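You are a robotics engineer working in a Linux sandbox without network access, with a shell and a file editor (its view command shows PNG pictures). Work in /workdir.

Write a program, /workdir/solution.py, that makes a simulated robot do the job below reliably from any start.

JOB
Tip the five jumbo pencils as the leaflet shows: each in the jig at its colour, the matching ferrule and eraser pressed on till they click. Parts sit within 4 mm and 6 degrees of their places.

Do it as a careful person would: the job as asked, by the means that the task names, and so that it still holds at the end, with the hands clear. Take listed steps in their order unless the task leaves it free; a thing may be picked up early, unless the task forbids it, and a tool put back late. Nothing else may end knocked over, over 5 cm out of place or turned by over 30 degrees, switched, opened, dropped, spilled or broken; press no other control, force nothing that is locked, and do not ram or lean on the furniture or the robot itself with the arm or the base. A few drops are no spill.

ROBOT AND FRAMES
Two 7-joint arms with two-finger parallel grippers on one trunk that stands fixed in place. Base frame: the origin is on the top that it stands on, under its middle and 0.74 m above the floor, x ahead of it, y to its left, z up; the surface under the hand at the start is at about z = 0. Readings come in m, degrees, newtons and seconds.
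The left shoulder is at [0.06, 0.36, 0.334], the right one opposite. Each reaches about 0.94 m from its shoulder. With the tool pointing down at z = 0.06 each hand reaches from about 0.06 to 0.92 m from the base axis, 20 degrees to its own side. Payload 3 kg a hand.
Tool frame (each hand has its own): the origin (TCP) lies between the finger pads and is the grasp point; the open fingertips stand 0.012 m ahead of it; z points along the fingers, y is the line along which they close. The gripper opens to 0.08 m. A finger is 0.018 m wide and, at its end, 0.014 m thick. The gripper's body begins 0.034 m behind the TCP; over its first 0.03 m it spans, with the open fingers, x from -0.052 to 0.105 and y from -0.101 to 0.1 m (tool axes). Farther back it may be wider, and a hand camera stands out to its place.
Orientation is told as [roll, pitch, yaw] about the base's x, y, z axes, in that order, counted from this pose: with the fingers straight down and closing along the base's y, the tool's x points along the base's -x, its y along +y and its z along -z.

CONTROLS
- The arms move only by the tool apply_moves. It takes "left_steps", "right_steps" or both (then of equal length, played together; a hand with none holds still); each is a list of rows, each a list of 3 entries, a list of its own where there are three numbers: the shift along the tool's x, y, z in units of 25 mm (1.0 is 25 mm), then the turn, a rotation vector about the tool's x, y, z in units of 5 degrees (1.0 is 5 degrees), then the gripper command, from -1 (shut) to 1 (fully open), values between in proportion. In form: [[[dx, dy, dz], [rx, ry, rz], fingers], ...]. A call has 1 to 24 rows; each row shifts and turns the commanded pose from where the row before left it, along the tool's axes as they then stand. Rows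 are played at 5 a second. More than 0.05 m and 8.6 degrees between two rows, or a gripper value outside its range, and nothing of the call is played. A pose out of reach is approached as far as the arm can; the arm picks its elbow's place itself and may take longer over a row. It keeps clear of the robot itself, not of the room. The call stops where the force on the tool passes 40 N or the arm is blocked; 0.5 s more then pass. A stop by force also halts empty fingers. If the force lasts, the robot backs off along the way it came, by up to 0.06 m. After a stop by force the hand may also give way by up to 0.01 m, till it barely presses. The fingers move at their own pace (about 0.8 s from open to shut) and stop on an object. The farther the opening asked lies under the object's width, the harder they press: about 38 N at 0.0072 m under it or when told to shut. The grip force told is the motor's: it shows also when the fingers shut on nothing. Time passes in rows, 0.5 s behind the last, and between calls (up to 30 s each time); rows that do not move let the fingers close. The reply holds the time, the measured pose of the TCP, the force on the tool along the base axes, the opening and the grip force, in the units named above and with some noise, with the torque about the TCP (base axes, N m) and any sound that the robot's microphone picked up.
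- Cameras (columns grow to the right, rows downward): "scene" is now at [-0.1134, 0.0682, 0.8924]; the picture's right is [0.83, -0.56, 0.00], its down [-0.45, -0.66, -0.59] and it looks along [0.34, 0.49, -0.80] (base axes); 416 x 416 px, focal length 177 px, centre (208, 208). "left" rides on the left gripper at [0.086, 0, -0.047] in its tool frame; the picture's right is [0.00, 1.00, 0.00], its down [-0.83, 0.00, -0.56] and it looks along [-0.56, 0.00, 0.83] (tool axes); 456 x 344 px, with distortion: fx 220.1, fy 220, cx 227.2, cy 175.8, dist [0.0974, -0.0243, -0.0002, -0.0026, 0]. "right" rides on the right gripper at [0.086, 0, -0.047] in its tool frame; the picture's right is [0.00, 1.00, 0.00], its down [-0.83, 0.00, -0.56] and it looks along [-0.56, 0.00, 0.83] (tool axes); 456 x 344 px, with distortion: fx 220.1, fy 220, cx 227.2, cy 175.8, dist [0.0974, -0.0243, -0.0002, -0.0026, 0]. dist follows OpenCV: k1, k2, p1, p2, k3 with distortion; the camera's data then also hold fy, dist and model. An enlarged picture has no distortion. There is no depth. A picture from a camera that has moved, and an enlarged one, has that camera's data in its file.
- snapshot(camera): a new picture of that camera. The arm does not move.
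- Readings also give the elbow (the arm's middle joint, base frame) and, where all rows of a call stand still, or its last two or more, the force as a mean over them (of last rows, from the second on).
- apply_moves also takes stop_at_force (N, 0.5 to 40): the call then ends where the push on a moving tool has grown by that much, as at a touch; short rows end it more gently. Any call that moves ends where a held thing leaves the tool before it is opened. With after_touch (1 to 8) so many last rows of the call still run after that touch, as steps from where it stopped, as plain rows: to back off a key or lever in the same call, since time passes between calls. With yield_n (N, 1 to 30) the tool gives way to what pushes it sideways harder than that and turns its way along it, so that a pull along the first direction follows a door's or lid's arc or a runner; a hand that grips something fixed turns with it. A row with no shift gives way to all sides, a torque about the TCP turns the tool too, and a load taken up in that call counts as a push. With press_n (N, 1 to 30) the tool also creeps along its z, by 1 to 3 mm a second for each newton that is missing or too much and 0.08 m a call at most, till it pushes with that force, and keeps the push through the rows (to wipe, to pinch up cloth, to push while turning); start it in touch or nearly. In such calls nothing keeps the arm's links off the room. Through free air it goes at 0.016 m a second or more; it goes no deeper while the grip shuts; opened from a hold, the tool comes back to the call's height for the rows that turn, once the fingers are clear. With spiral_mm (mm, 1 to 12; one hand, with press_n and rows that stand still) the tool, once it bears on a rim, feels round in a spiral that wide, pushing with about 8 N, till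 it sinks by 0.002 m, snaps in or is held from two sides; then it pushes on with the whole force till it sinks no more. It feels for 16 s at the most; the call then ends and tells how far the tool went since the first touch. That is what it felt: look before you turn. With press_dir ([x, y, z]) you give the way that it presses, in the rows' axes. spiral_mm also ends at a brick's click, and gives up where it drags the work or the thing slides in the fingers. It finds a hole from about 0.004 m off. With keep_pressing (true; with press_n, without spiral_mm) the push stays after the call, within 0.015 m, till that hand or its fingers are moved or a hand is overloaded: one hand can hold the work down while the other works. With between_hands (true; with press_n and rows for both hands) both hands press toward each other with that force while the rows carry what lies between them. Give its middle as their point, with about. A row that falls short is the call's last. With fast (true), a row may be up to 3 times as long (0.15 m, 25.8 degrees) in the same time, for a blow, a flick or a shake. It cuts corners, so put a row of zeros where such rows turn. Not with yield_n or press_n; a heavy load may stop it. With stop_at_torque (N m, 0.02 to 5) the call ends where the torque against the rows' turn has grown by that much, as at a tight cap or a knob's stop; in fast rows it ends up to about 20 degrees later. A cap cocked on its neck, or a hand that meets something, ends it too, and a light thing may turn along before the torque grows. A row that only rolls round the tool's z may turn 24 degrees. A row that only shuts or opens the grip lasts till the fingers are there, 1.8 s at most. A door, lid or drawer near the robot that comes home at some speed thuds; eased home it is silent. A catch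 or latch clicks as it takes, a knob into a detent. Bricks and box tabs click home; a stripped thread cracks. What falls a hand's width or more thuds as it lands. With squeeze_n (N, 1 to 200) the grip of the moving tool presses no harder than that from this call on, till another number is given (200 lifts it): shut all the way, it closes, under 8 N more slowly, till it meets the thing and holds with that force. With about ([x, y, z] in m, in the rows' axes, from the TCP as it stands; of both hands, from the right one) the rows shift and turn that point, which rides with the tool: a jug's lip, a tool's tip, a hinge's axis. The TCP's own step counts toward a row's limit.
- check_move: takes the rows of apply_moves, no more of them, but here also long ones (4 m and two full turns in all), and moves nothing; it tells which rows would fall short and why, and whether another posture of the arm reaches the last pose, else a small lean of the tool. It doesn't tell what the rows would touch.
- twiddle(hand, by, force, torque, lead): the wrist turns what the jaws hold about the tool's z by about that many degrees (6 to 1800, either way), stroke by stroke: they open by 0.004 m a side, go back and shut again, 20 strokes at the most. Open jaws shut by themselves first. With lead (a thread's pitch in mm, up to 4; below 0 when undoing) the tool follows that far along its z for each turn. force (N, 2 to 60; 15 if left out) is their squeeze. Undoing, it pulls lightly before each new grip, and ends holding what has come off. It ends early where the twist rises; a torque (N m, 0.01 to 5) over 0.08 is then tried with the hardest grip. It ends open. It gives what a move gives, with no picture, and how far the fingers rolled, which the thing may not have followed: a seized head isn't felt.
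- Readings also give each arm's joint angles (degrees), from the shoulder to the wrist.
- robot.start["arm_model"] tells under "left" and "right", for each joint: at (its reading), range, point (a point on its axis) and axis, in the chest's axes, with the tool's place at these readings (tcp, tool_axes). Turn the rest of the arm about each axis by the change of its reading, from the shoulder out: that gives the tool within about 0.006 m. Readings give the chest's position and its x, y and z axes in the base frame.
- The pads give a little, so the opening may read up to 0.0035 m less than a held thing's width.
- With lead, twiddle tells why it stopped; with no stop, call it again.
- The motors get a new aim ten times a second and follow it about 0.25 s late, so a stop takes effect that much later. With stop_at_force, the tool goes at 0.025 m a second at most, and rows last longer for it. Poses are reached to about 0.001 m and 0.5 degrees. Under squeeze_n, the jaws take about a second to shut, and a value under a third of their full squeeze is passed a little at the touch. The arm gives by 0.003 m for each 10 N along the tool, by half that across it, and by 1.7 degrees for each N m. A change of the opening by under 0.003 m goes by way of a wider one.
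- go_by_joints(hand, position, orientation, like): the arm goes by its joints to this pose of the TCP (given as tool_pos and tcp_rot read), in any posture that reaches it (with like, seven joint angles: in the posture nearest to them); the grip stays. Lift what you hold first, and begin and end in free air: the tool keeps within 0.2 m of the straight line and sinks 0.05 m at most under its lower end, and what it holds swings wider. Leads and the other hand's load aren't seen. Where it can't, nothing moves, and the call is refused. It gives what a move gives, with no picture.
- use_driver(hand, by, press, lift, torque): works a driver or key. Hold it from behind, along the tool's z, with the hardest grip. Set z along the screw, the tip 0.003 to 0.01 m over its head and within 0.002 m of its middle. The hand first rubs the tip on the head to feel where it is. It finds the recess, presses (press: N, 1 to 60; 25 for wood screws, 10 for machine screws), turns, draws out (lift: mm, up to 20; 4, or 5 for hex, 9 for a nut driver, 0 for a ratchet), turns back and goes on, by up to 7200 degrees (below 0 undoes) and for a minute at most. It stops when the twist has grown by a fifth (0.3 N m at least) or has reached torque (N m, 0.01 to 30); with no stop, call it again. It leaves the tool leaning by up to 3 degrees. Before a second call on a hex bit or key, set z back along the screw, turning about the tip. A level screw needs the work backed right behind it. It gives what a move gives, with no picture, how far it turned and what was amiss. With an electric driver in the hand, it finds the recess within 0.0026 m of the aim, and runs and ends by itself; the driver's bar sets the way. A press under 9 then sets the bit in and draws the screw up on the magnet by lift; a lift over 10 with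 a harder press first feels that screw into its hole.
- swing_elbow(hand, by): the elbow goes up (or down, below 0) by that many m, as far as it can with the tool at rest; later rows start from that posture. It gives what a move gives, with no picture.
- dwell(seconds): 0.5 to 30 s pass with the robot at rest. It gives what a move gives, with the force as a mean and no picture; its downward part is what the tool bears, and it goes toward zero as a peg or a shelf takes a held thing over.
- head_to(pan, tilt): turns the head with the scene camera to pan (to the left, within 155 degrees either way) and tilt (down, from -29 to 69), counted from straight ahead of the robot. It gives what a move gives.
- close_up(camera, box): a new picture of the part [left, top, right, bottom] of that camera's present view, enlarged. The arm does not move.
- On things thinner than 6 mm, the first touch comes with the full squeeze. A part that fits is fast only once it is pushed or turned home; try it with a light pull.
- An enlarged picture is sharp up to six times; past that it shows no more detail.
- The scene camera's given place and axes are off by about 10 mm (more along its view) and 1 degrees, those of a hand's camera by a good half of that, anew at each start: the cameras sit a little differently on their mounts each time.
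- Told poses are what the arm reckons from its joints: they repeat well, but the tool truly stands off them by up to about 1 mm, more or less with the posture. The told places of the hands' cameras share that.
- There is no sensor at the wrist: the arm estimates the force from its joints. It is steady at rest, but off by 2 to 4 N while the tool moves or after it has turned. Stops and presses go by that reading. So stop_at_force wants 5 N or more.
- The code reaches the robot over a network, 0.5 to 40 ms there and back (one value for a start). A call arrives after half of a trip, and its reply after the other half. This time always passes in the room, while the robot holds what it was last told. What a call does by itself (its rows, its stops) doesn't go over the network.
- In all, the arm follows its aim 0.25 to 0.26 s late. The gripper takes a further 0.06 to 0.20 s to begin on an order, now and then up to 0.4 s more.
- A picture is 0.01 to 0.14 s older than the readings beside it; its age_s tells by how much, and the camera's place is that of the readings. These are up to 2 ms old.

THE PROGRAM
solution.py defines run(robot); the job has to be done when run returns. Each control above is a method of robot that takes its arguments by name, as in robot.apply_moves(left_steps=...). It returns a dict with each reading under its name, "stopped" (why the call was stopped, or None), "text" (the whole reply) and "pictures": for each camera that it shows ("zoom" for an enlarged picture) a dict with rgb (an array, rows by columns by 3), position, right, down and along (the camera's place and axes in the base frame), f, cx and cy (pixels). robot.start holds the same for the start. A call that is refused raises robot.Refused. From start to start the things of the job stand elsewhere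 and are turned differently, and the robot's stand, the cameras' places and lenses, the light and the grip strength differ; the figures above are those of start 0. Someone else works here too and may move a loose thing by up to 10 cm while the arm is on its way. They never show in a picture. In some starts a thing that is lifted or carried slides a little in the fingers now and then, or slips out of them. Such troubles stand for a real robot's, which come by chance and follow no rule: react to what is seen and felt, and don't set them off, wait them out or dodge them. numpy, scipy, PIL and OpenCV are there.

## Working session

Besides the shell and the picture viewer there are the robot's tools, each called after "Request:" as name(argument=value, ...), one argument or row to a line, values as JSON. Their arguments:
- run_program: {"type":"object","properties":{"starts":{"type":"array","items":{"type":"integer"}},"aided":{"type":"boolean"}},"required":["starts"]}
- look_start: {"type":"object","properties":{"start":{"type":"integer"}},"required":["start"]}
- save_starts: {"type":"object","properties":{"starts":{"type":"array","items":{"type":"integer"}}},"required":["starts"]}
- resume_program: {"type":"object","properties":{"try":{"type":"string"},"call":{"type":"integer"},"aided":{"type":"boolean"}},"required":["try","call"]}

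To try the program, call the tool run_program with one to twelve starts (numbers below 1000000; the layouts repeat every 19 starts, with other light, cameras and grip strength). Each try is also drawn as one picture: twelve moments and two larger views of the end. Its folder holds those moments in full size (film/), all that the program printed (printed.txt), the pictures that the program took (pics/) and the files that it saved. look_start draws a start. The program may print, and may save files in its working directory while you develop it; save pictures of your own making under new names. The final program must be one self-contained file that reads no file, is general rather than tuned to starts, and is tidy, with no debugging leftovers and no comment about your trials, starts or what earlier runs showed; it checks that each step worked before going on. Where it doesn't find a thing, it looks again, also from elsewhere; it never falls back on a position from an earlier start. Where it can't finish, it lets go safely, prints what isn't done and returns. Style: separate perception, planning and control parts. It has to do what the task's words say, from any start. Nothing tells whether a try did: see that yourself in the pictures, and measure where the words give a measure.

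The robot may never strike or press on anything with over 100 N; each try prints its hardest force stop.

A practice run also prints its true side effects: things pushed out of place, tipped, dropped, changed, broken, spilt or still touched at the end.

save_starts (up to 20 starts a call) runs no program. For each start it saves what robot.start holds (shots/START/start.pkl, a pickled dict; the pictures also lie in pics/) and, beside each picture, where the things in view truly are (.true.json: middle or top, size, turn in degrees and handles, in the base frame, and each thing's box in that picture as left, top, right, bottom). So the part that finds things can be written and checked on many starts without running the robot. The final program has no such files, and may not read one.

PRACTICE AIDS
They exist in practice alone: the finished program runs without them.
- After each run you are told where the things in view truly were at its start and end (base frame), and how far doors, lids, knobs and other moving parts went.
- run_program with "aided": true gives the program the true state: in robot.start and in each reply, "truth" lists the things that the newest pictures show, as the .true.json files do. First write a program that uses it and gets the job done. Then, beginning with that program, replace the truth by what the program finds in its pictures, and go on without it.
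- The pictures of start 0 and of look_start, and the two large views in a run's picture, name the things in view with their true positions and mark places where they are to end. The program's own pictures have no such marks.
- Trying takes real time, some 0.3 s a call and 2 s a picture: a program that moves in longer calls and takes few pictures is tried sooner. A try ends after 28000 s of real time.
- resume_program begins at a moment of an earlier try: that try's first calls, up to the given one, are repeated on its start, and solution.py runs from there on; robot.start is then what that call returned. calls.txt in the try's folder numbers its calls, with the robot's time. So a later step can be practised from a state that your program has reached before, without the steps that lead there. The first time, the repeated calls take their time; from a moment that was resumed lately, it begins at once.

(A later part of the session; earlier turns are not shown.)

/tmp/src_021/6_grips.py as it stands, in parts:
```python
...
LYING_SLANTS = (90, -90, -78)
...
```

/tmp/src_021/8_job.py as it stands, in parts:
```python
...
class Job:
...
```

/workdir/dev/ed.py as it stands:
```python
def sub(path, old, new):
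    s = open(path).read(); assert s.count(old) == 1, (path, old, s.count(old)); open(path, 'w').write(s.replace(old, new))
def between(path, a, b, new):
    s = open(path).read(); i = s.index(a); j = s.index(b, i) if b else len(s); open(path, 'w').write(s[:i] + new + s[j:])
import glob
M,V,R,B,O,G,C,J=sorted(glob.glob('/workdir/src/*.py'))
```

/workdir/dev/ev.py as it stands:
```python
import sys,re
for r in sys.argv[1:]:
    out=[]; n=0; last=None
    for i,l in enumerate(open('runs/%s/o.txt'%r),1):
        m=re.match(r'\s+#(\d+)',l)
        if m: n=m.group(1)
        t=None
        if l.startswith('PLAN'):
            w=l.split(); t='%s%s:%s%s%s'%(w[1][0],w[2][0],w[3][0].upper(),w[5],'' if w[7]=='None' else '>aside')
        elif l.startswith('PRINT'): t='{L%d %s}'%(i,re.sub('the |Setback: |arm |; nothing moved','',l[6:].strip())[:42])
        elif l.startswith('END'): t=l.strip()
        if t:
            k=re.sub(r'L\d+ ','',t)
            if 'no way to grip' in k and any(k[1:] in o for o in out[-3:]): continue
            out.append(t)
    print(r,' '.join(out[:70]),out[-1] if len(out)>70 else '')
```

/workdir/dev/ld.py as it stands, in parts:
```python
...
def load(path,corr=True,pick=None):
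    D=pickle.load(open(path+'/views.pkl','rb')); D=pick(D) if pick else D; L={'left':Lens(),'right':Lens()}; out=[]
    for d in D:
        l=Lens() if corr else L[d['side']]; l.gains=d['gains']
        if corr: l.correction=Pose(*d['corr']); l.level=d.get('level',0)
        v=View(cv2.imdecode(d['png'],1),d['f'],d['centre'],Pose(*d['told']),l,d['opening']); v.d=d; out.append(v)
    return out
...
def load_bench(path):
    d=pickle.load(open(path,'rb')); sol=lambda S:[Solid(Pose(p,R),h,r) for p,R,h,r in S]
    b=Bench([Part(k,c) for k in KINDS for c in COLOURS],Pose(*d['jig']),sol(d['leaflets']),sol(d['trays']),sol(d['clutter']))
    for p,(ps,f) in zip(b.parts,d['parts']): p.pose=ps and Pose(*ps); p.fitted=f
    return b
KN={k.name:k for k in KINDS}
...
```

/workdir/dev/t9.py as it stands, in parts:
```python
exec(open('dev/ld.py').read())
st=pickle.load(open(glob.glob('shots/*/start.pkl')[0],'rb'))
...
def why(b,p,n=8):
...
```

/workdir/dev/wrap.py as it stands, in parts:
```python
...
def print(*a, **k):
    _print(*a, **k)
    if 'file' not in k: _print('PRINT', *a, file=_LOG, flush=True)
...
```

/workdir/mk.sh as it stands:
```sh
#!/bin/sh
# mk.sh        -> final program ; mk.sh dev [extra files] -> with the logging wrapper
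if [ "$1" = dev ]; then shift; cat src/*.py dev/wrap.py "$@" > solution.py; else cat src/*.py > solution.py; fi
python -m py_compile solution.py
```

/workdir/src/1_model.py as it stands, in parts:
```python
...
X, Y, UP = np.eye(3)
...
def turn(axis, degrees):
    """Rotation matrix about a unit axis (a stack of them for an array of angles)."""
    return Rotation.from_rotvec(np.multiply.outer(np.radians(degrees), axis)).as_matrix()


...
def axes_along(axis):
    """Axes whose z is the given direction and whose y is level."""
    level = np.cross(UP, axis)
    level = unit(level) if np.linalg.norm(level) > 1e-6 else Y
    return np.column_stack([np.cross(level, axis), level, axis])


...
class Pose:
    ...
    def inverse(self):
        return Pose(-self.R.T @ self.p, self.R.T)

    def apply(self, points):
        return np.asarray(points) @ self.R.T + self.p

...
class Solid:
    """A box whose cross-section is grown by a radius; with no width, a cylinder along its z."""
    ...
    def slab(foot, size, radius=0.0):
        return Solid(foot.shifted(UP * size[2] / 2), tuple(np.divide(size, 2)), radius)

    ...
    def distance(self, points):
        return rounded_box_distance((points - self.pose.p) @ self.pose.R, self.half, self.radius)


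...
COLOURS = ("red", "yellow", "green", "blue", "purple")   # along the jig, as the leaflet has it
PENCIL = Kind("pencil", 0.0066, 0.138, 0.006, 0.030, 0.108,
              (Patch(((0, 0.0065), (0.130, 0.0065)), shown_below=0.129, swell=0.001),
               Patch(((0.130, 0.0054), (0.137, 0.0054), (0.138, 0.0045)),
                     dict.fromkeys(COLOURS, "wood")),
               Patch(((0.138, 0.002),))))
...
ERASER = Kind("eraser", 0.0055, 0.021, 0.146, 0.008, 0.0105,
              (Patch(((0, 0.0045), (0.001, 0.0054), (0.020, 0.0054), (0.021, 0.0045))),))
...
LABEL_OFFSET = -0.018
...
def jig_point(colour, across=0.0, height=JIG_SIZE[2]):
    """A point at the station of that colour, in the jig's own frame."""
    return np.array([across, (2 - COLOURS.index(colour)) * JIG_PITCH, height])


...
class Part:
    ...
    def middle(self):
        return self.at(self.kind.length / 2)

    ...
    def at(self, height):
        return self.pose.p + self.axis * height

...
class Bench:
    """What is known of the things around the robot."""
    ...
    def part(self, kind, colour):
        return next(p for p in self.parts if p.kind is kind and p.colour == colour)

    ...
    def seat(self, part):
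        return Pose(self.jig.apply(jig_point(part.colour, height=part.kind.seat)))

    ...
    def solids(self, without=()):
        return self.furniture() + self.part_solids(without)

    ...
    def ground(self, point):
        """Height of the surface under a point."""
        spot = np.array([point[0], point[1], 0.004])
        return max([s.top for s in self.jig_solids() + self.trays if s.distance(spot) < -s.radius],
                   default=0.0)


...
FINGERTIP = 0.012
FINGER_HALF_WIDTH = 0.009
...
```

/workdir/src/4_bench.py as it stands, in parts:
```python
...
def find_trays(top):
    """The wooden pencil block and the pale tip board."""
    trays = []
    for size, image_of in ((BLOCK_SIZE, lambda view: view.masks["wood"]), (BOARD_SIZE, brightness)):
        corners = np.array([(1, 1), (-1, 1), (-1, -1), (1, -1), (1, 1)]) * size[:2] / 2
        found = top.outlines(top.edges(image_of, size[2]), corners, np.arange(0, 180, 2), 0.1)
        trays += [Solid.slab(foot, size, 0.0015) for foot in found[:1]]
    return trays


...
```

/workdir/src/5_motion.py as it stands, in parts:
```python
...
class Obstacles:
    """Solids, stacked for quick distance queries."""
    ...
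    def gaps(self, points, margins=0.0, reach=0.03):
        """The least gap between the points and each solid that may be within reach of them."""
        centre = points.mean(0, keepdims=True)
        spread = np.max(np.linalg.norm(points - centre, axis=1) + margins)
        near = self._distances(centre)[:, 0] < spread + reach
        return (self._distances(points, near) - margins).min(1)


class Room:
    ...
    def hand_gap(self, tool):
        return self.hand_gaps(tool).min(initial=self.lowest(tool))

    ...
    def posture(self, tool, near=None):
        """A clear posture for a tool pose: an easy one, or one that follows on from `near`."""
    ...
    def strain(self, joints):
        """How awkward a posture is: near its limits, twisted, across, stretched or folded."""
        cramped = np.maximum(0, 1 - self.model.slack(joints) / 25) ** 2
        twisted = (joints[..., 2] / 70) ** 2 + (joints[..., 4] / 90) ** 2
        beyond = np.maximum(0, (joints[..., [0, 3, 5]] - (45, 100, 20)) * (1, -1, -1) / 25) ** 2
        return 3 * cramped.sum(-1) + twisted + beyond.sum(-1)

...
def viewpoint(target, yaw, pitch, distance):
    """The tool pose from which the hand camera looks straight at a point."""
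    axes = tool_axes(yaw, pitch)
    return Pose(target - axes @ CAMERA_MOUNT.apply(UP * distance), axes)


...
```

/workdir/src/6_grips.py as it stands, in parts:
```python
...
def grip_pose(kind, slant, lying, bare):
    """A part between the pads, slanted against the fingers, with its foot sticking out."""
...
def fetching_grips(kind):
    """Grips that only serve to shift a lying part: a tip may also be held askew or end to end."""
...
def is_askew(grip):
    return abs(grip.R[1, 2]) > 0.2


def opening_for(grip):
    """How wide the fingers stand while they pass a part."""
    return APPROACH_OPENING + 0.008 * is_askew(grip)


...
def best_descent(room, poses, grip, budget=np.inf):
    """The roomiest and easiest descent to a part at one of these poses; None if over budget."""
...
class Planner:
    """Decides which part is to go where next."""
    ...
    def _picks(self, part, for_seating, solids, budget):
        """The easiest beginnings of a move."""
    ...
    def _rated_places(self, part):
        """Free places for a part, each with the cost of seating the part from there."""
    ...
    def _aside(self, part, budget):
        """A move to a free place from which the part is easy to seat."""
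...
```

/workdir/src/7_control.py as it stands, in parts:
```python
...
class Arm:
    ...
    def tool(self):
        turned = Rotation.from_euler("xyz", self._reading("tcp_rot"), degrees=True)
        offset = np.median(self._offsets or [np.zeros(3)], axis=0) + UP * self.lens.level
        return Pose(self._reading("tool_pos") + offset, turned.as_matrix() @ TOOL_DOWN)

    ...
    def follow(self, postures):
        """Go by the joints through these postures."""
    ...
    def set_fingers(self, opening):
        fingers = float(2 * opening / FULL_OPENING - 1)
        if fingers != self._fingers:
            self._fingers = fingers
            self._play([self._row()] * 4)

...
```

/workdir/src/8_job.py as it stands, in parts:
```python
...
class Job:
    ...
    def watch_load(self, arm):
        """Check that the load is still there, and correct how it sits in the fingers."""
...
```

```bash
cd /workdir && python - <<'EOF'
exec(open('dev/ed.py').read())
between(G,"    middle = Pose(UP * kind.length / 2)\n","def is_askew",'''    middle = Pose(UP * kind.length / 2)
    offsets = (0, 0.035, -0.035) if kind is PENCIL else (0, 0.005, -0.005, 0.009, -0.009)
    for slant, offset in itertools.product(LYING_SLANTS, offsets):
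        at_middle = grip_pose(kind, slant, True, kind.length / 2 - 0.012 + offset) @ middle
        inside = min(FINGER_HALF_WIDTH - abs(at_middle.p[0]), FINGERTIP - at_middle.p[2])
        for skew in range(0, 360, 180 if kind is PENCIL else 10):
            if kind is PENCIL or inside > (0.002 if 10 < skew % 90 < 80 else -0.001):
                yield Pose(at_middle.p, at_middle.R @ turn(X, skew)) @ middle.inverse()


''')
EOF
python - <<'EOF'
__name__='x'
exec(open('dev/t9.py').read())
print(len(list(fetching_grips(ERASER))))
for r,n,name in (('021_start39',5,'ye'),('021_start51',15,'re'),('021_start38',11,'ge')):
    b=load_bench('runs/%s/bench%s.pkl'%(r,n)); p=next(p for p in b.parts if p.colour[0]+p.kind.name[0]==name); why(b,p,3)
    P=Planner(b,M); t=time.time(); picks=P._picks(p,False,b.solids([p]),np.inf); print([(m.side[0],round(m.cost,1)) for m in picks],time.time()-t)
    c=P._rated_places(p); print(sorted({(round(v,1),*k.apply(UP*0.01)[:2].round(2).tolist()) for k,v in c.items()})[:40:4],time.time()-t)
    m=P._aside(p,np.inf); print(m and m.cost,time.time()-t)
EOF
```

```text
540
[ 0.3094 -0.1534  0.0054] [-0.99  0.12 -0.01] near: [('jig', 0.049, 0.036), ('jig', 0.029, 0.009), ('tray', 0.004, 0.012)]
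  tray 0.3 [0.009 0.032 0.001] [ -0. -12.  93.] 
  tray -0.4 [ 0.009 -0.032  0.007] [ -0. -12.  83.] 
  tray -0.4 [-0.009 -0.032  0.001] [  0.  42. -87.] 
[] 1.276853322982788
[(np.float64(4.5), 0.44, 0.46), (np.float64(5.4), 0.34, 0.44), (np.float64(6.0), 0.34, 0.44), (np.float64(6.7), 0.24, 0.42), (np.float64(7.0), 0.34, 0.44), (np.float64(18.4), 0.24, 0.42), (inf, 0.42, -0.06)] 5.534025192260742
None 6.6948041915893555
[ 0.4024 -0.0953  0.0046] [ 0.87 -0.5   0.01] near: [('leaf', 0.028, 0.282)]
  floor 1.5 [ 0.004 -0.032  0.012] [  0.   0. 180.] R
  floor 1.5 [ 0.004 -0.032  0.012] [  0.   0. 180.] R
  floor 1.5 [ 0.004 -0.032  0.012] [  0.   0. 180.] R
[('l', np.float64(16.2))] 1.3852829933166504
[(np.float64(4.3), 0.38, 0.5), (np.float64(5.6), 0.18, 0.44), (np.float64(6.4), 0.46, -0.18), (np.float64(6.8), 0.38, 0.5), (np.float64(7.3), 0.38, 0.5), (np.float64(7.9), 0.38, 0.5), (np.float64(9.3), 0.46, -0.28), (inf, 0.18, 0.44)] 5.316345691680908
19.020468422160924 11.030808925628662
[0.4003 0.5304 0.0049] [ 0.87  0.5  -0.01] near: []
  floor 1.5 [ 0.009 -0.017  0.012] [  0. -12. 130.] L
  floor 1.5 [ 0.009 -0.017  0.012] [  0. -12. 130.] L
  floor 1.5 [-0.009  0.017  0.012] [ 0. 12. 50.] L
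[('l', np.float64(1.5)), ('l', np.float64(1.8)), ('l', np.float64(1.9)), ('l', np.float64(2.1)), ('l', np.float64(2.1)), ('l', np.float64(2.2)), ('l', np.float64(2.4)), ('l', np.float64(2.5)), ('l', np.float64(3.2)), ('l', np.float64(3.5)), ('l', np.float64(3.6)), ('l', np.float64(3.8)), ('l', np.float64(4.2)), ('l', np.float64(4.7))] 2.2406160831451416
[(np.float64(4.6), 0.22, 0.87), (np.float64(4.8), 0.42, 0.81), (np.float64(6.1), 0.42, 0.81), (np.float64(6.8), 0.4, 0.71), (np.float64(7.9), 0.22, 0.87), (inf, 0.18, 0.35), (inf, 0.42, 0.53)] 5.473035573959351
1.8988744137759275 11.083975791931152
```

```bash
cd /workdir && python - <<'EOF'
exec(open('dev/ed.py').read())
sub(G,"abs(grip.R[1, 2]) > 0.2","abs(grip.R[1, 2]) > 0.1")
sub(G,"APPROACH_OPENING + 0.008 * is_askew(grip)","APPROACH_OPENING + min(0.008, 0.02 * abs(grip.R[1, 2]))")
sub(B,"Solid.slab(foot, size, 0.0015)","Solid.slab(foot, size, 0.0005)")
sub('dev/ld.py',"    for p,(ps,f) in zip(b.parts","    b.trays=[replace(t,radius=0.0005) for t in b.trays]\n    for p,(ps,f) in zip(b.parts")
EOF
cat > dev/t17.py <<'EOF'
__name__='x'
exec(open('dev/t9.py').read())
rng=np.random.default_rng(int(sys.argv[1])); kind=KN[sys.argv[2]]
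for r in sys.argv[3:]:
    b=load_bench('runs/021_start%s/bench1.pkl'%r); n=0; bad=[]
    for q in b.parts: q.pose=b.seat(q); q.fitted=True
    p=b.part(kind,'green'); p.fitted=False; S=b.solids([p]); O=Obstacles(S); P=Planner(b,M)
    while n<45:
        c=np.array([rng.uniform(0.08,0.5),b.jig.p[1]+rng.uniform(-0.3,0.25),0]); c[2]=b.ground(c)+kind.radius; a=turn(UP,rng.uniform(0,360))@X
        p.pose=Pose(c-a*kind.length/2,axes_along(a))
        if O.gaps(np.linspace(p.at(0.004),p.at(kind.length-0.004),9)).min(initial=1)<kind.radius-0.0006 or min(np.linalg.norm(c[:2]-(0.03,s*0.36)) for s in(1,-1))<0.115: continue
        n+=1
        if not P._picks(p,False,S,np.inf):
            names=['mast']*3+['wall']*4+['jig']*2+['leaf']*len(b.leaflets)+['tray']*len(b.trays)+['clutter']*len(b.clutter)+['part']*15
            d=[s.distance(c) for s in S]; bad.append('%s %s %d'%(c[:2].round(2),names[int(np.argmin(d))],min(d)*1000))
    print(r,b.jig.p.round(2),len(bad),'/',n,'; '.join(bad),flush=True)
EOF
(python dev/t17.py 0 eraser 38 39 40 > /tmp/a.txt 2>&1 & python dev/t17.py 1 ferrule 43 46 51 > /tmp/b.txt 2>&1; wait); cat /tmp/a.txt /tmp/b.txt
```

```text
38 [ 0.31  0.47 -0.  ] 8 / 45 [0.21 0.4 ] jig 72; [0.49 0.55] leaf 11; [0.45 0.3 ] leaf 14; [0.26 0.51] jig 20; [0.29 0.46] jig 5; [0.22 0.41] jig 54; [0.45 0.3 ] leaf 14; [0.43 0.4 ] leaf 54
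39 [ 0.31  0.02 -0.  ] 1 / 45 [0.32 0.05] jig 5
40 [ 0.26  0.02 -0.  ] 7 / 45 [ 0.46 -0.09] leaf 14; [0.43 0.14] leaf 9; [ 0.12 -0.28] tray 38; [ 0.5  -0.13] leaf 55; [0.49 0.18] leaf 29; [0.23 0.04] jig 5; [ 0.47 -0.07] leaf 26
43 [ 0.31 -0.03 -0.  ] 3 / 45 [ 0.1  -0.04] mast 46; [ 0.29 -0.05] jig 6; [0.09 0.04] mast 44
46 [ 0.31 -0.13 -0.  ] 3 / 45 [ 0.27 -0.23] jig 11; [ 0.13 -0.31] tray 139; [ 0.29 -0.2 ] jig 7
51 [ 0.3   0.02 -0.  ] 8 / 45 [0.48 0.08] leaf 45; [0.46 0.  ] leaf 24; [ 0.35 -0.07] jig 14; [0.48 0.17] leaf 53; [ 0.49 -0.06] leaf 48; [ 0.37 -0.04] jig 35; [0.38 0.03] leaf 34; [0.47 0.19] leaf 44
```

```bash
cd /workdir && cat >> dev/wrap.py <<'EOF'
_look_again = Job.look_again
def _la(self, wider=0.0):
    _LAST['looks'] = _LAST.get('looks', 0) + 1
    if _LAST['looks'] > 8 or max(self.setbacks.values(), default=0) > 3: raise RuntimeError('dev abort')
    return _look_again(self, wider)
Job.look_again = _la
EOF
cat > dev/drop.py <<'EOF'

# ---- practice only: let things fall on purpose, to exercise the recovery
_carry = Job.carry; _DR = {}
def _c(self, arm, goals):
    if not _DR:
        r = _DR['r'] = np.random.default_rng(int(arm._camera['rgb'].sum())); _DR['n'] = Counter()
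        _DR['at'] = {('pencil', int(r.integers(1, 6))), (str(r.choice(['ferrule', 'eraser'])), int(r.integers(2, 6)))}
    k = arm.load.part.kind.name; _DR['n'][k] += 1
    if (k, _DR['n'][k]) in _DR['at']:
        room = self.planner.room(arm.side, self.bench.solids(), arm.opening, arm.load)
        d = best_descent(self.planner.room(arm.side, self.bench.solids()), goals, arm.load.grip)
        route = [arm.joints] + room.route(arm.joints, d.hover); t = float(np.clip(_DR['r'].uniform(-0.2, 1.1), 0, 0.999)) * (len(route) - 1); i = int(t)
        arm.follow(route[1:i + 1] + [route[i] + (t - i) * (route[i + 1] - route[i])])
        print('DROP', arm.load.part, arm.tool.p.round(2)); arm.set_fingers(0.02); arm.set_fingers(0); self.watch_load(arm)
    return _carry(self, arm, goals)
Job.carry = _c
EOF
./mk.sh dev dev/drop.py; rm -rf runs/021_start*/pics runs/016_start*/pics runs/006_* runs/007_*
```

```text
(no output)
```

Request:
run_program(
  starts=[57,58,59,60,62,70],
  aided=true,
)

```text
start 57: the program ran to its end; ended at 178 s after 328 calls; force stops 0; side effects: none; picture: runs/022_start57/film.png
truly, at the start (base frame, m): jumbo pencil middle [0.213, 0.697, 0.077], turned -83.0 degrees; jumbo pencil middle [0.088, 0.681, 0.077], turned -58.0 degrees; jumbo pencil middle [0.255, 0.702, 0.077], turned -33.0 degrees; jumbo pencil middle [0.13, 0.686, 0.077], turned -8.0 degrees; jumbo pencil middle [0.171, 0.692, 0.077], turned 17.0 degrees; ferrule middle [0.376, 0.428, 0.009], turned -179.0 degrees; eraser plug middle [0.428, 0.467, 0.011], turned -176.0 degrees; eraser plug middle [0.225, 0.453, 0.011], turned 116.0 degrees; jumbo pencil block middle [0.171, 0.692, 0.016], turned -83.0 degrees; leaflet middle [0.609, -0.12,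 0.133], turned -90.0 degrees; rusty cutter middle [0.39, 0.08, 0.021], turned -90.0 degrees; rusty cutter middle [0.39, 0.02, 0.021], turned -90.0 degrees; new cutter middle [0.27, 0.08, 0.033], turned -90.0 degrees; new cutter middle [0.27, 0.02, 0.033], turned -90.0 degrees; cutter board middle [0.27, 0.05, 0.012], turned -90.0 degrees
truly, at the end (base frame, m): jumbo pencil middle [0.213, 0.697, 0.077], turned -83.0 degrees; jumbo pencil middle [0.088, 0.681, 0.077], turned -58.0 degrees; jumbo pencil middle [0.255, 0.702, 0.077], turned -33.0 degrees; jumbo pencil middle [0.13, 0.686, 0.077], turned -8.0 degrees; jumbo pencil middle [0.171, 0.692, 0.077], turned 17.0 degrees; ferrule middle [0.376, 0.428, 0.009], turned -179.0 degrees; eraser plug middle [0.428, 0.467, 0.011], turned -176.0 degrees; eraser plug middle [0.225, 0.453, 0.011], turned 116.0 degrees
Starting over: the jig's labels were seen too seldom to calibrate a camera
Cannot go on: the jig's labels were seen too seldom to calibrate a camera
Not fitted, or not seen in place: red pencil, yellow pencil, green pencil, blue pencil, purple pencil, red ferrule, yellow ferrule, green ferrule, blue ferrule, purple ferrule, red eraser, yellow eraser, green eraser, blue eraser, purple eraser

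start 58: the program ran to its end; ended at 530 s after 639 calls; force stops 0; side effects: none; picture: runs/022_start58/film.png
truly, at the start (base frame, m): jumbo pencil middle [0.379, 0.249, 0.077], turned -81.0 degrees; jumbo pencil middle [0.255, 0.23, 0.077], turned -56.0 degrees; jumbo pencil middle [0.421, 0.255, 0.077], turned -31.0 degrees; jumbo pencil middle [0.296, 0.236, 0.077], turned -6.0 degrees; jumbo pencil middle [0.338, 0.243, 0.077], turned 19.0 degrees; eraser plug middle [0.441, -0.241, 0.011], turned 57.0 degrees; leaflet middle [0.61, 0.077, 0.133], turned -88.0 degrees; tip board middle [0.305, -0.205, 0.006], turned -90.0 degrees; jumbo pencil block middle [0.338, 0.243, 0.016], turned -81.0 degrees
truly, at the end (base frame, m): jumbo pencil middle [0.305, 0.116, 0.075], turned 179.0 degrees; jumbo pencil middle [0.305, 0.02, 0.075], turned -169.0 degrees; jumbo pencil middle [0.305, -0.028, 0.075], turned 43.0 degrees; jumbo pencil middle [0.367, -0.074, 0.006], turned 177.0 degrees; ferrule middle [0.263, -0.183, 0.017], turned -90.0 degrees; ferrule middle [0.384, -0.124, 0.009], turned -88.0 degrees; ferrule middle [0.425, -0.293, 0.009], turned -144.0 degrees; eraser plug middle [0.119, -0.181, 0.011], turned 151.0 degrees; ferrule middle [0.238, -0.118, 0.009], turned -160.0 degrees; eraser plug middle [0.441, -0.241, 0.011], turned 57.0 degrees; ferrule middle [0.347, -0.183, 0.017], turned -90.0 degrees; eraser plug middle [0.33, -0.322, 0.011], turned 87.0 degrees; new cutter middle [0.27, -0.43, 0.033], turned -90.0 degrees; new cutter middle [0.27, -0.37, 0.033], turned -90.0 degrees; rusty cutter middle [0.39, -0.43, 0.021], turned -90.0 degrees; cutter board middle [0.27, -0.4, 0.012], turned -90.0 degrees
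DROP purple pencil [0.32 0.   0.33]
Setback: the purple pencil slipped out
Setback: there is no way to grip the purple pencil
Setback: there is no way to grip the purple pencil
CRASH ^^^^^^^^^^^^^^^^^^^^^^^^^
  File "solution.py", line 2062, in _la
    if _LAST['looks'] > 8 or max(self.setbacks.values(), default=0) > 3: raise RuntimeError('dev abort')
                                                                         ^^^^^^^^^^^^^^^^^^^^^^^^^^^^^^^
RuntimeError: dev abort

start 59: the program ran to its end; ended at 1012 s after 1061 calls; force stops 0; side effects: none; picture: runs/022_start59/film.png
truly, at the start (base frame, m): jumbo pencil middle [0.309, 0.202, 0.077], turned -120.0 degrees; jumbo pencil middle [0.2, 0.265, 0.077], turned -95.0 degrees; jumbo pencil middle [0.345, 0.181, 0.077], turned -70.0 degrees; jumbo pencil middle [0.236, 0.244, 0.077], turned -45.0 degrees; jumbo pencil middle [0.273, 0.223, 0.077], turned -20.0 degrees; leaflet middle [0.541, 0.097, 0.133], turned -94.0 degrees
truly, at the end (base frame, m): jumbo pencil middle [0.255, 0.116, 0.075], turned 125.0 degrees; jumbo pencil middle [0.255, 0.068, 0.075], turned -62.0 degrees; eraser plug middle [0.104, -0.207, 0.011], turned 138.0 degrees; ferrule middle [0.031, -0.212, 0.009], turned 65.0 degrees; tip board middle [0.255, -0.205, 0.006], turned -90.0 degrees; cutter board middle [0.22, -0.4, 0.012], turned -90.0 degrees
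DROP red pencil [0.25 0.12 0.31]
Setback: the red pencil slipped out
Setback: the right arm does not reach down
Setback: the right arm does not reach down
Setback: the right arm does not reach down
Setback: the right arm does not reach down
CRASH ^^^^^^^^^^^^^^^^^^^^^^^^^
  File "solution.py", line 2062, in _la
    if _LAST['looks'] > 8 or max(self.setbacks.values(), default=0) > 3: raise RuntimeError('dev abort')
                                                                         ^^^^^^^^^^^^^^^^^^^^^^^^^^^^^^^
RuntimeError: dev abort

start 60: the program ran to its end; ended at 1659 s after 1714 calls; force stops 0; side effects: none; picture: runs/022_start60/film.png
truly, at the start (base frame, m): jumbo pencil middle [0.351, 0.281, 0.077], turned -89.0 degrees; jumbo pencil middle [0.225, 0.278, 0.077], turned -64.0 degrees; jumbo pencil middle [0.393, 0.282, 0.077], turned -39.0 degrees; jumbo pencil middle [0.267, 0.279, 0.077], turned -14.0 degrees; ferrule middle [0.594, -0.122, 0.009], turned 50.0 degrees; leaflet middle [0.569, 0.16, 0.133], turned -97.0 degrees; jumbo pencil block middle [0.309, 0.28, 0.016], turned -89.0 degrees; leaflet middle [0.609, -0.52, 0.133], turned -90.0 degrees
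truly, at the end (base frame, m): bell housing middle [0.4, -0.67, 0.034], turned -90.0 degrees
DROP red pencil [0.32 0.22 0.32]
Setback: the red pencil slipped out
Trying again: the red pencil did not go home
Trying again: the red pencil did not go home
Trying again: the red pencil did not go home
Trying again: the red pencil did not go home
Trying again: the red pencil did not go home
Setback: the red pencil did not go home
Setback: there is no way to grip the purple ferrule
Setback: the red eraser is not where it was
DROP yellow eraser [ 0.12 -0.09  0.21]
Setback: the yellow eraser slipped out
All five pencils stand in the jig with their ferrules and erasers clicked on.

start 62: the program ran to its end; ended at 1289 s after 1356 calls; force stops 0; side effects: none; picture: runs/022_start62/film.png
truly, at the start (base frame, m): jumbo pencil middle [0.201, 0.196, 0.077], turned -43.0 degrees; leaflet middle [0.584, 0.057, 0.133], turned -89.0 degrees; tip board middle [0.298, -0.291, 0.006], turned -71.0 degrees; jumbo pencil block middle [0.279, 0.227, 0.016], turned -68.0 degrees; leaflet middle [0.609, -0.62, 0.133], turned -90.0 degrees; cutter board middle [0.27, -0.45, 0.012], turned -90.0 degrees
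truly, at the end (base frame, m): jumbo pencil middle [0.305, -0.125, 0.075], turned 95.0 degrees; eraser plug middle [0.177, -0.139, 0.011], turned 28.0 degrees; eraser plug middle [0.22, -0.114, 0.011], turned 110.0 degrees; eraser plug middle [0.142, -0.251, 0.011], turned -47.0 degrees; new cutter middle [0.27, -0.48, 0.033], turned -90.0 degrees; new cutter middle [0.27, -0.42, 0.033], turned -90.0 degrees; rusty cutter middle [0.39, -0.48, 0.021], turned -90.0 degrees; cutter board middle [0.27, -0.45, 0.012], turned -90.0 degrees; rusty cutter middle [0.39, -0.42, 0.021], turned -90.0 degrees; tip board middle [0.298, -0.291, 0.006], turned -71.0 degrees; leaflet middle [0.609, -0.62, 0.133], turned -90.0 degrees; bell housing middle [0.4, -0.77, 0.034], turned -90.0 degrees
Setback: the left arm stopped: stopped (left hand): the held thing left the tool; the commanded pose is now the measured one
Setback: the red eraser is not where it was
Trying again: the yellow pencil did not go home
DROP yellow pencil [0.3  0.06 0.32]
Setback: the yellow pencil slipped out
Setback: the left arm stopped: stopped (left hand): the held thing left the tool; the commanded pose is now the measured one
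Trying again: the blue ferrule did not go home
Trying again: the green ferrule did not go home
Trying again: the green pencil is not where it was
Trying again: the green pencil is not where it was
Trying again: the green pencil is not where it was
Trying again: the green ferrule did not go home
Setback: there is no way to grip the purple ferrule
Setback: there is no way to grip the purple ferrule
CRASH ^^^^^^^^^^^^^^^^^^^^^^^^^
  File "solution.py", line 2062, in _la
    if _LAST['looks'] > 8 or max(self.setbacks.values(), default=0) > 3: raise RuntimeError('dev abort')
                                                                         ^^^^^^^^^^^^^^^^^^^^^^^^^^^^^^^
RuntimeError: dev abort

start 70: the program ran to its end; ended at 1671 s after 1728 calls; force stops 0; side effects: none; picture: runs/022_start70/film.png
truly, at the start (base frame, m): jumbo pencil middle [0.255, 0.26, 0.077], turned -60.0 degrees; jumbo pencil middle [0.145, 0.197, 0.077], turned -35.0 degrees; jumbo pencil middle [0.291, 0.281, 0.077], turned -10.0 degrees; jumbo pencil middle [0.182, 0.218, 0.077], turned 15.0 degrees; jumbo pencil middle [0.218, 0.239, 0.077], turned 40.0 degrees; eraser plug middle [0.462, -0.129, 0.011], turned -49.0 degrees; leaflet middle [0.506, 0.144, 0.133], turned -84.0 degrees; jumbo pencil block middle [0.218, 0.239, 0.016], turned -60.0 degrees; tip board middle [0.305, -0.205, 0.006], turned -90.0 degrees
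truly, at the end (base frame, m): jumbo pencil middle [0.305, -0.077, 0.075], turned 38.0 degrees; new cutter middle [0.27, -0.43, 0.033], turned -90.0 degrees; new cutter middle [0.27, -0.37, 0.033], turned -90.0 degrees; rusty cutter middle [0.39, -0.43, 0.021], turned -90.0 degrees; cutter board middle [0.27, -0.4, 0.012], turned -90.0 degrees; rusty cutter middle [0.39, -0.37, 0.021], turned -90.0 degrees; tip board middle [0.305, -0.205, 0.006], turned -90.0 degrees; leaflet middle [0.609, -0.57, 0.133], turned -90.0 degrees; bell housing middle [0.4, -0.72, 0.034], turned -90.0 degrees
DROP blue pencil [0.2  0.19 0.33]
Setback: the blue pencil slipped out
Setback: the blue pencil is not where it was
Setback: the blue pencil is not where it was
Trying again: the left arm strays from its way
Trying again: the blue pencil did not go home
Trying again: the blue pencil did not go home
Trying again: the blue pencil did not go home
DROP yellow ferrule [ 0.39 -0.11  0.22]
Setback: the yellow ferrule slipped out
Setback: the yellow eraser is not where it was
Setback: there is no way to grip the yellow eraser
Setback: there is no way to grip the yellow eraser
CRASH ^^^^^^^^^^^^^^^^^^^^^^^^^
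  File "solution.py", line 2062, in _la
    if _LAST['looks'] > 8 or max(self.setbacks.values(), default=0) > 3: raise RuntimeError('dev abort')
                                                                         ^^^^^^^^^^^^^^^^^^^^^^^^^^^^^^^
RuntimeError: dev abort
```

```bash
cd /workdir; python dev/ev.py 022_start58 022_start59 022_start60 022_start62 022_start70 | cut -c1-1300; grep -n "calibrate\|PRINT" runs/022_start57/o.txt | head -5; python - <<'EOF'
__name__='x'
exec(open('dev/t9.py').read())
b=load_bench('runs/021_start38/bench1.pkl'); jig=b.jig; b=Bench([],jig); P=Planner(b,M)
unknown = [Solid.slab(Pose(X), (3, 3, 0.16)), Solid.slab(Pose(X * (jig.p[0] + 0.6)), (1, 3, 0.27))]
target=jig.apply([jig_point(colour, LABEL_OFFSET) for colour in COLOURS]).mean(0)
for side in M:
    room=P.room(side,b.solids()+unknown,0.08)
    tools = [viewpoint(target, yaw, pitch, distance) for distance in (0.27, 0.35, 0.43) for yaw in range(-180, 180, 30) for pitch in (0, 20, 40, 55)]
    Q=[room.posture(t) for t in tools if room.hand_gap(t)>0.02]; print(side,sorted(round(float(room.strain(q)),1) for q in Q if q is not None))
EOF
```

```text
022_start58 ye:L2.5>aside rp:R1.3 yp:R0.9 gp:L0.6 bp:R0.8 pp:R0.9 {L288 DROP purple pencil [0.32 0.   0.33]} {L293 purple pencil slipped out} {L327 there is no way to grip purple pencil} {L379 CRASH ^^^^^^^^^^^^^^^^^^^^^^^^^} END real 895 cpu 146 sim 530.3 
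022_start59 re:L1.6>aside pe:R0.8>aside rp:R1.1 {L185 DROP red pencil [0.25 0.12 0.31]} {L190 red pencil slipped out} gp:R0.5 bp:R1.9 pp:R1.1 yp:L6.3 rf:L3.0 yf:R2.8 gf:L5.6 pf:L3.8 bf:R11.5 {L533 right does not reach down} bf:R13.4 {L578 right does not reach down} bf:R15.5 {L624 right does not reach down} bf:R17.5 {L670 right does not reach down} {L689 CRASH ^^^^^^^^^^^^^^^^^^^^^^^^^} END real 1680 cpu 291 sim 1011.9 
022_start60 be:L1.4>aside rp:R1.5 {L160 DROP red pencil [0.32 0.22 0.32]} {L165 red pencil slipped out} yp:R3.1 gp:L0.8 bp:R1.8 pp:R0.8 rp:L4.5 {L366 Trying again: red pencil did not go home} {L380 Trying again: red pencil did not go home} {L394 Trying again: red pencil did not go home} {L408 Trying again: red pencil did not go home} {L422 Trying again: red pencil did not go home} {L434 red pencil did not go home} rp:L4.3 rf:L3.8 gf:L1.7 bf:L5.2 {L640 there is no way to grip purple ferrule} pf:L3.5 yf:R2.6 re:R1.8 {L765 red eraser is not where it was} ye:L4.4 {L823 DROP yellow eraser [ 0.12 -0.09  0.21]} {L828 yellow eraser slipped out} ge:R2.4 be:L1.9 pe:L2.7 re:L8.5 re:L4.9>aside re:L5.3 ye:L3.4>aside ye:L5.1 {L1209 All five pencils stand in jig with their f} END real 2531 cpu 320 sim 1659.0 
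022_start62 gf:L2.7>aside pf:L5.6>aside {L161 left stopped: stopped (left hand): held th} re:L0.4>aside {L230 red eraser is not where it was} be:R1.2>aside rp:R1.0 yp:R3.3 {L358 Trying again: yellow pencil did not go hom} {L362 DROP yellow pencil [0.3  0.06 0.32]} {L367 yellow pencil slipped out} gp:R0.7 bp:R1.7 pp:R1.2 yp:L6.4>aside yp:L4.7 rf:L2.8 yf:L1.8 gf:L4.1 {L674 left stopped: stopped (left hand): held th} bf:L3.7 {L749 Trying again: blue ferrule did not go home} gf:R9.7 {L813 Trying again: green ferrule did not go hom} {L823 Trying again: green pencil is not where it} {L831 Trying again: green pencil is not where it} {L839 Trying again: green pencil is not where it} {L860 Trying again: green ferrule did not go hom} {L881 there is no way to grip purple ferrule} {L937 CRASH ^^^^^^^^^^^^^^^^^^^^^^^^^} END real 2009 cpu 286 sim 1288.5 
022_start70 gf:L4.1>aside ge:R5.7>aside rp:R2.4 yp:L4.7 gp:R0.8 bp:L4.8 {L299 DROP blue pencil [0.2  0.19 0.33]} {L304 blue pencil slipped out} pp:R1.3 bp:L6.5>aside {L379 blue pencil is not where it was} bp:L8.5>aside {L425 blue pencil is not where it was} bp:L9.2>aside bp:L8.2 {L548 Trying again: left strays from its way} {L564 Trying again: blue pencil did not go home} {L577 Trying again: blue pencil did not go home} {L590 Trying again: blue pencil did not go home} rf:R6.3 yf:L3.2 {L675 DROP yellow ferrule [ 0.39 -0.11  0.22]} {L680 yellow ferrule slipped out} gf:L3.7 gf:L9.8>aside gf:L3.7 bf:L2.2 pf:L2.9 yf:L6.2>aside yf:L4.2 re:R2.9 ye:L6.4 {L1078 yellow eraser is not where it was} ge:R2.0 be:L2.4 pe:L3.4 {L1226 there is no way to grip yellow eraser} {L1275 CRASH ^^^^^^^^^^^^^^^^^^^^^^^^^} END real 2505 cpu 324 sim 1670.8 
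40:> calibrate right cpu 8
54:!! MISHAP in calibrate the jig's labels were seen too seldom to calibrate a camera
55:PRINT Starting over: the jig's labels were seen too seldom to calibrate a camera
91:> calibrate right cpu 15
105:!! MISHAP in calibrate the jig's labels were seen too seldom to calibrate a camera
left [0.0, 0.0, 0.0, 0.0, 0.0, 0.0, 0.0, 0.0, 0.0, 0.0, 0.0, 0.0, 0.0, 0.0, 0.1, 0.1, 0.1, 0.1, 0.1, 0.1, 0.1, 0.2, 0.2, 0.2, 0.2, 0.3, 0.4, 0.4, 0.4, 0.5, 0.5, 0.5, 0.6, 0.6, 0.6, 0.6, 0.7, 0.7, 0.8, 0.9, 0.9, 0.9, 0.9, 1.0, 1.0, 1.2, 1.2, 1.2, 1.3, 1.3, 1.3, 1.5, 1.5, 1.6, 1.7, 1.8, 1.9, 2.0, 2.1, 2.8]
right [0.6, 0.7, 2.2, 3.2, 4.6]
```

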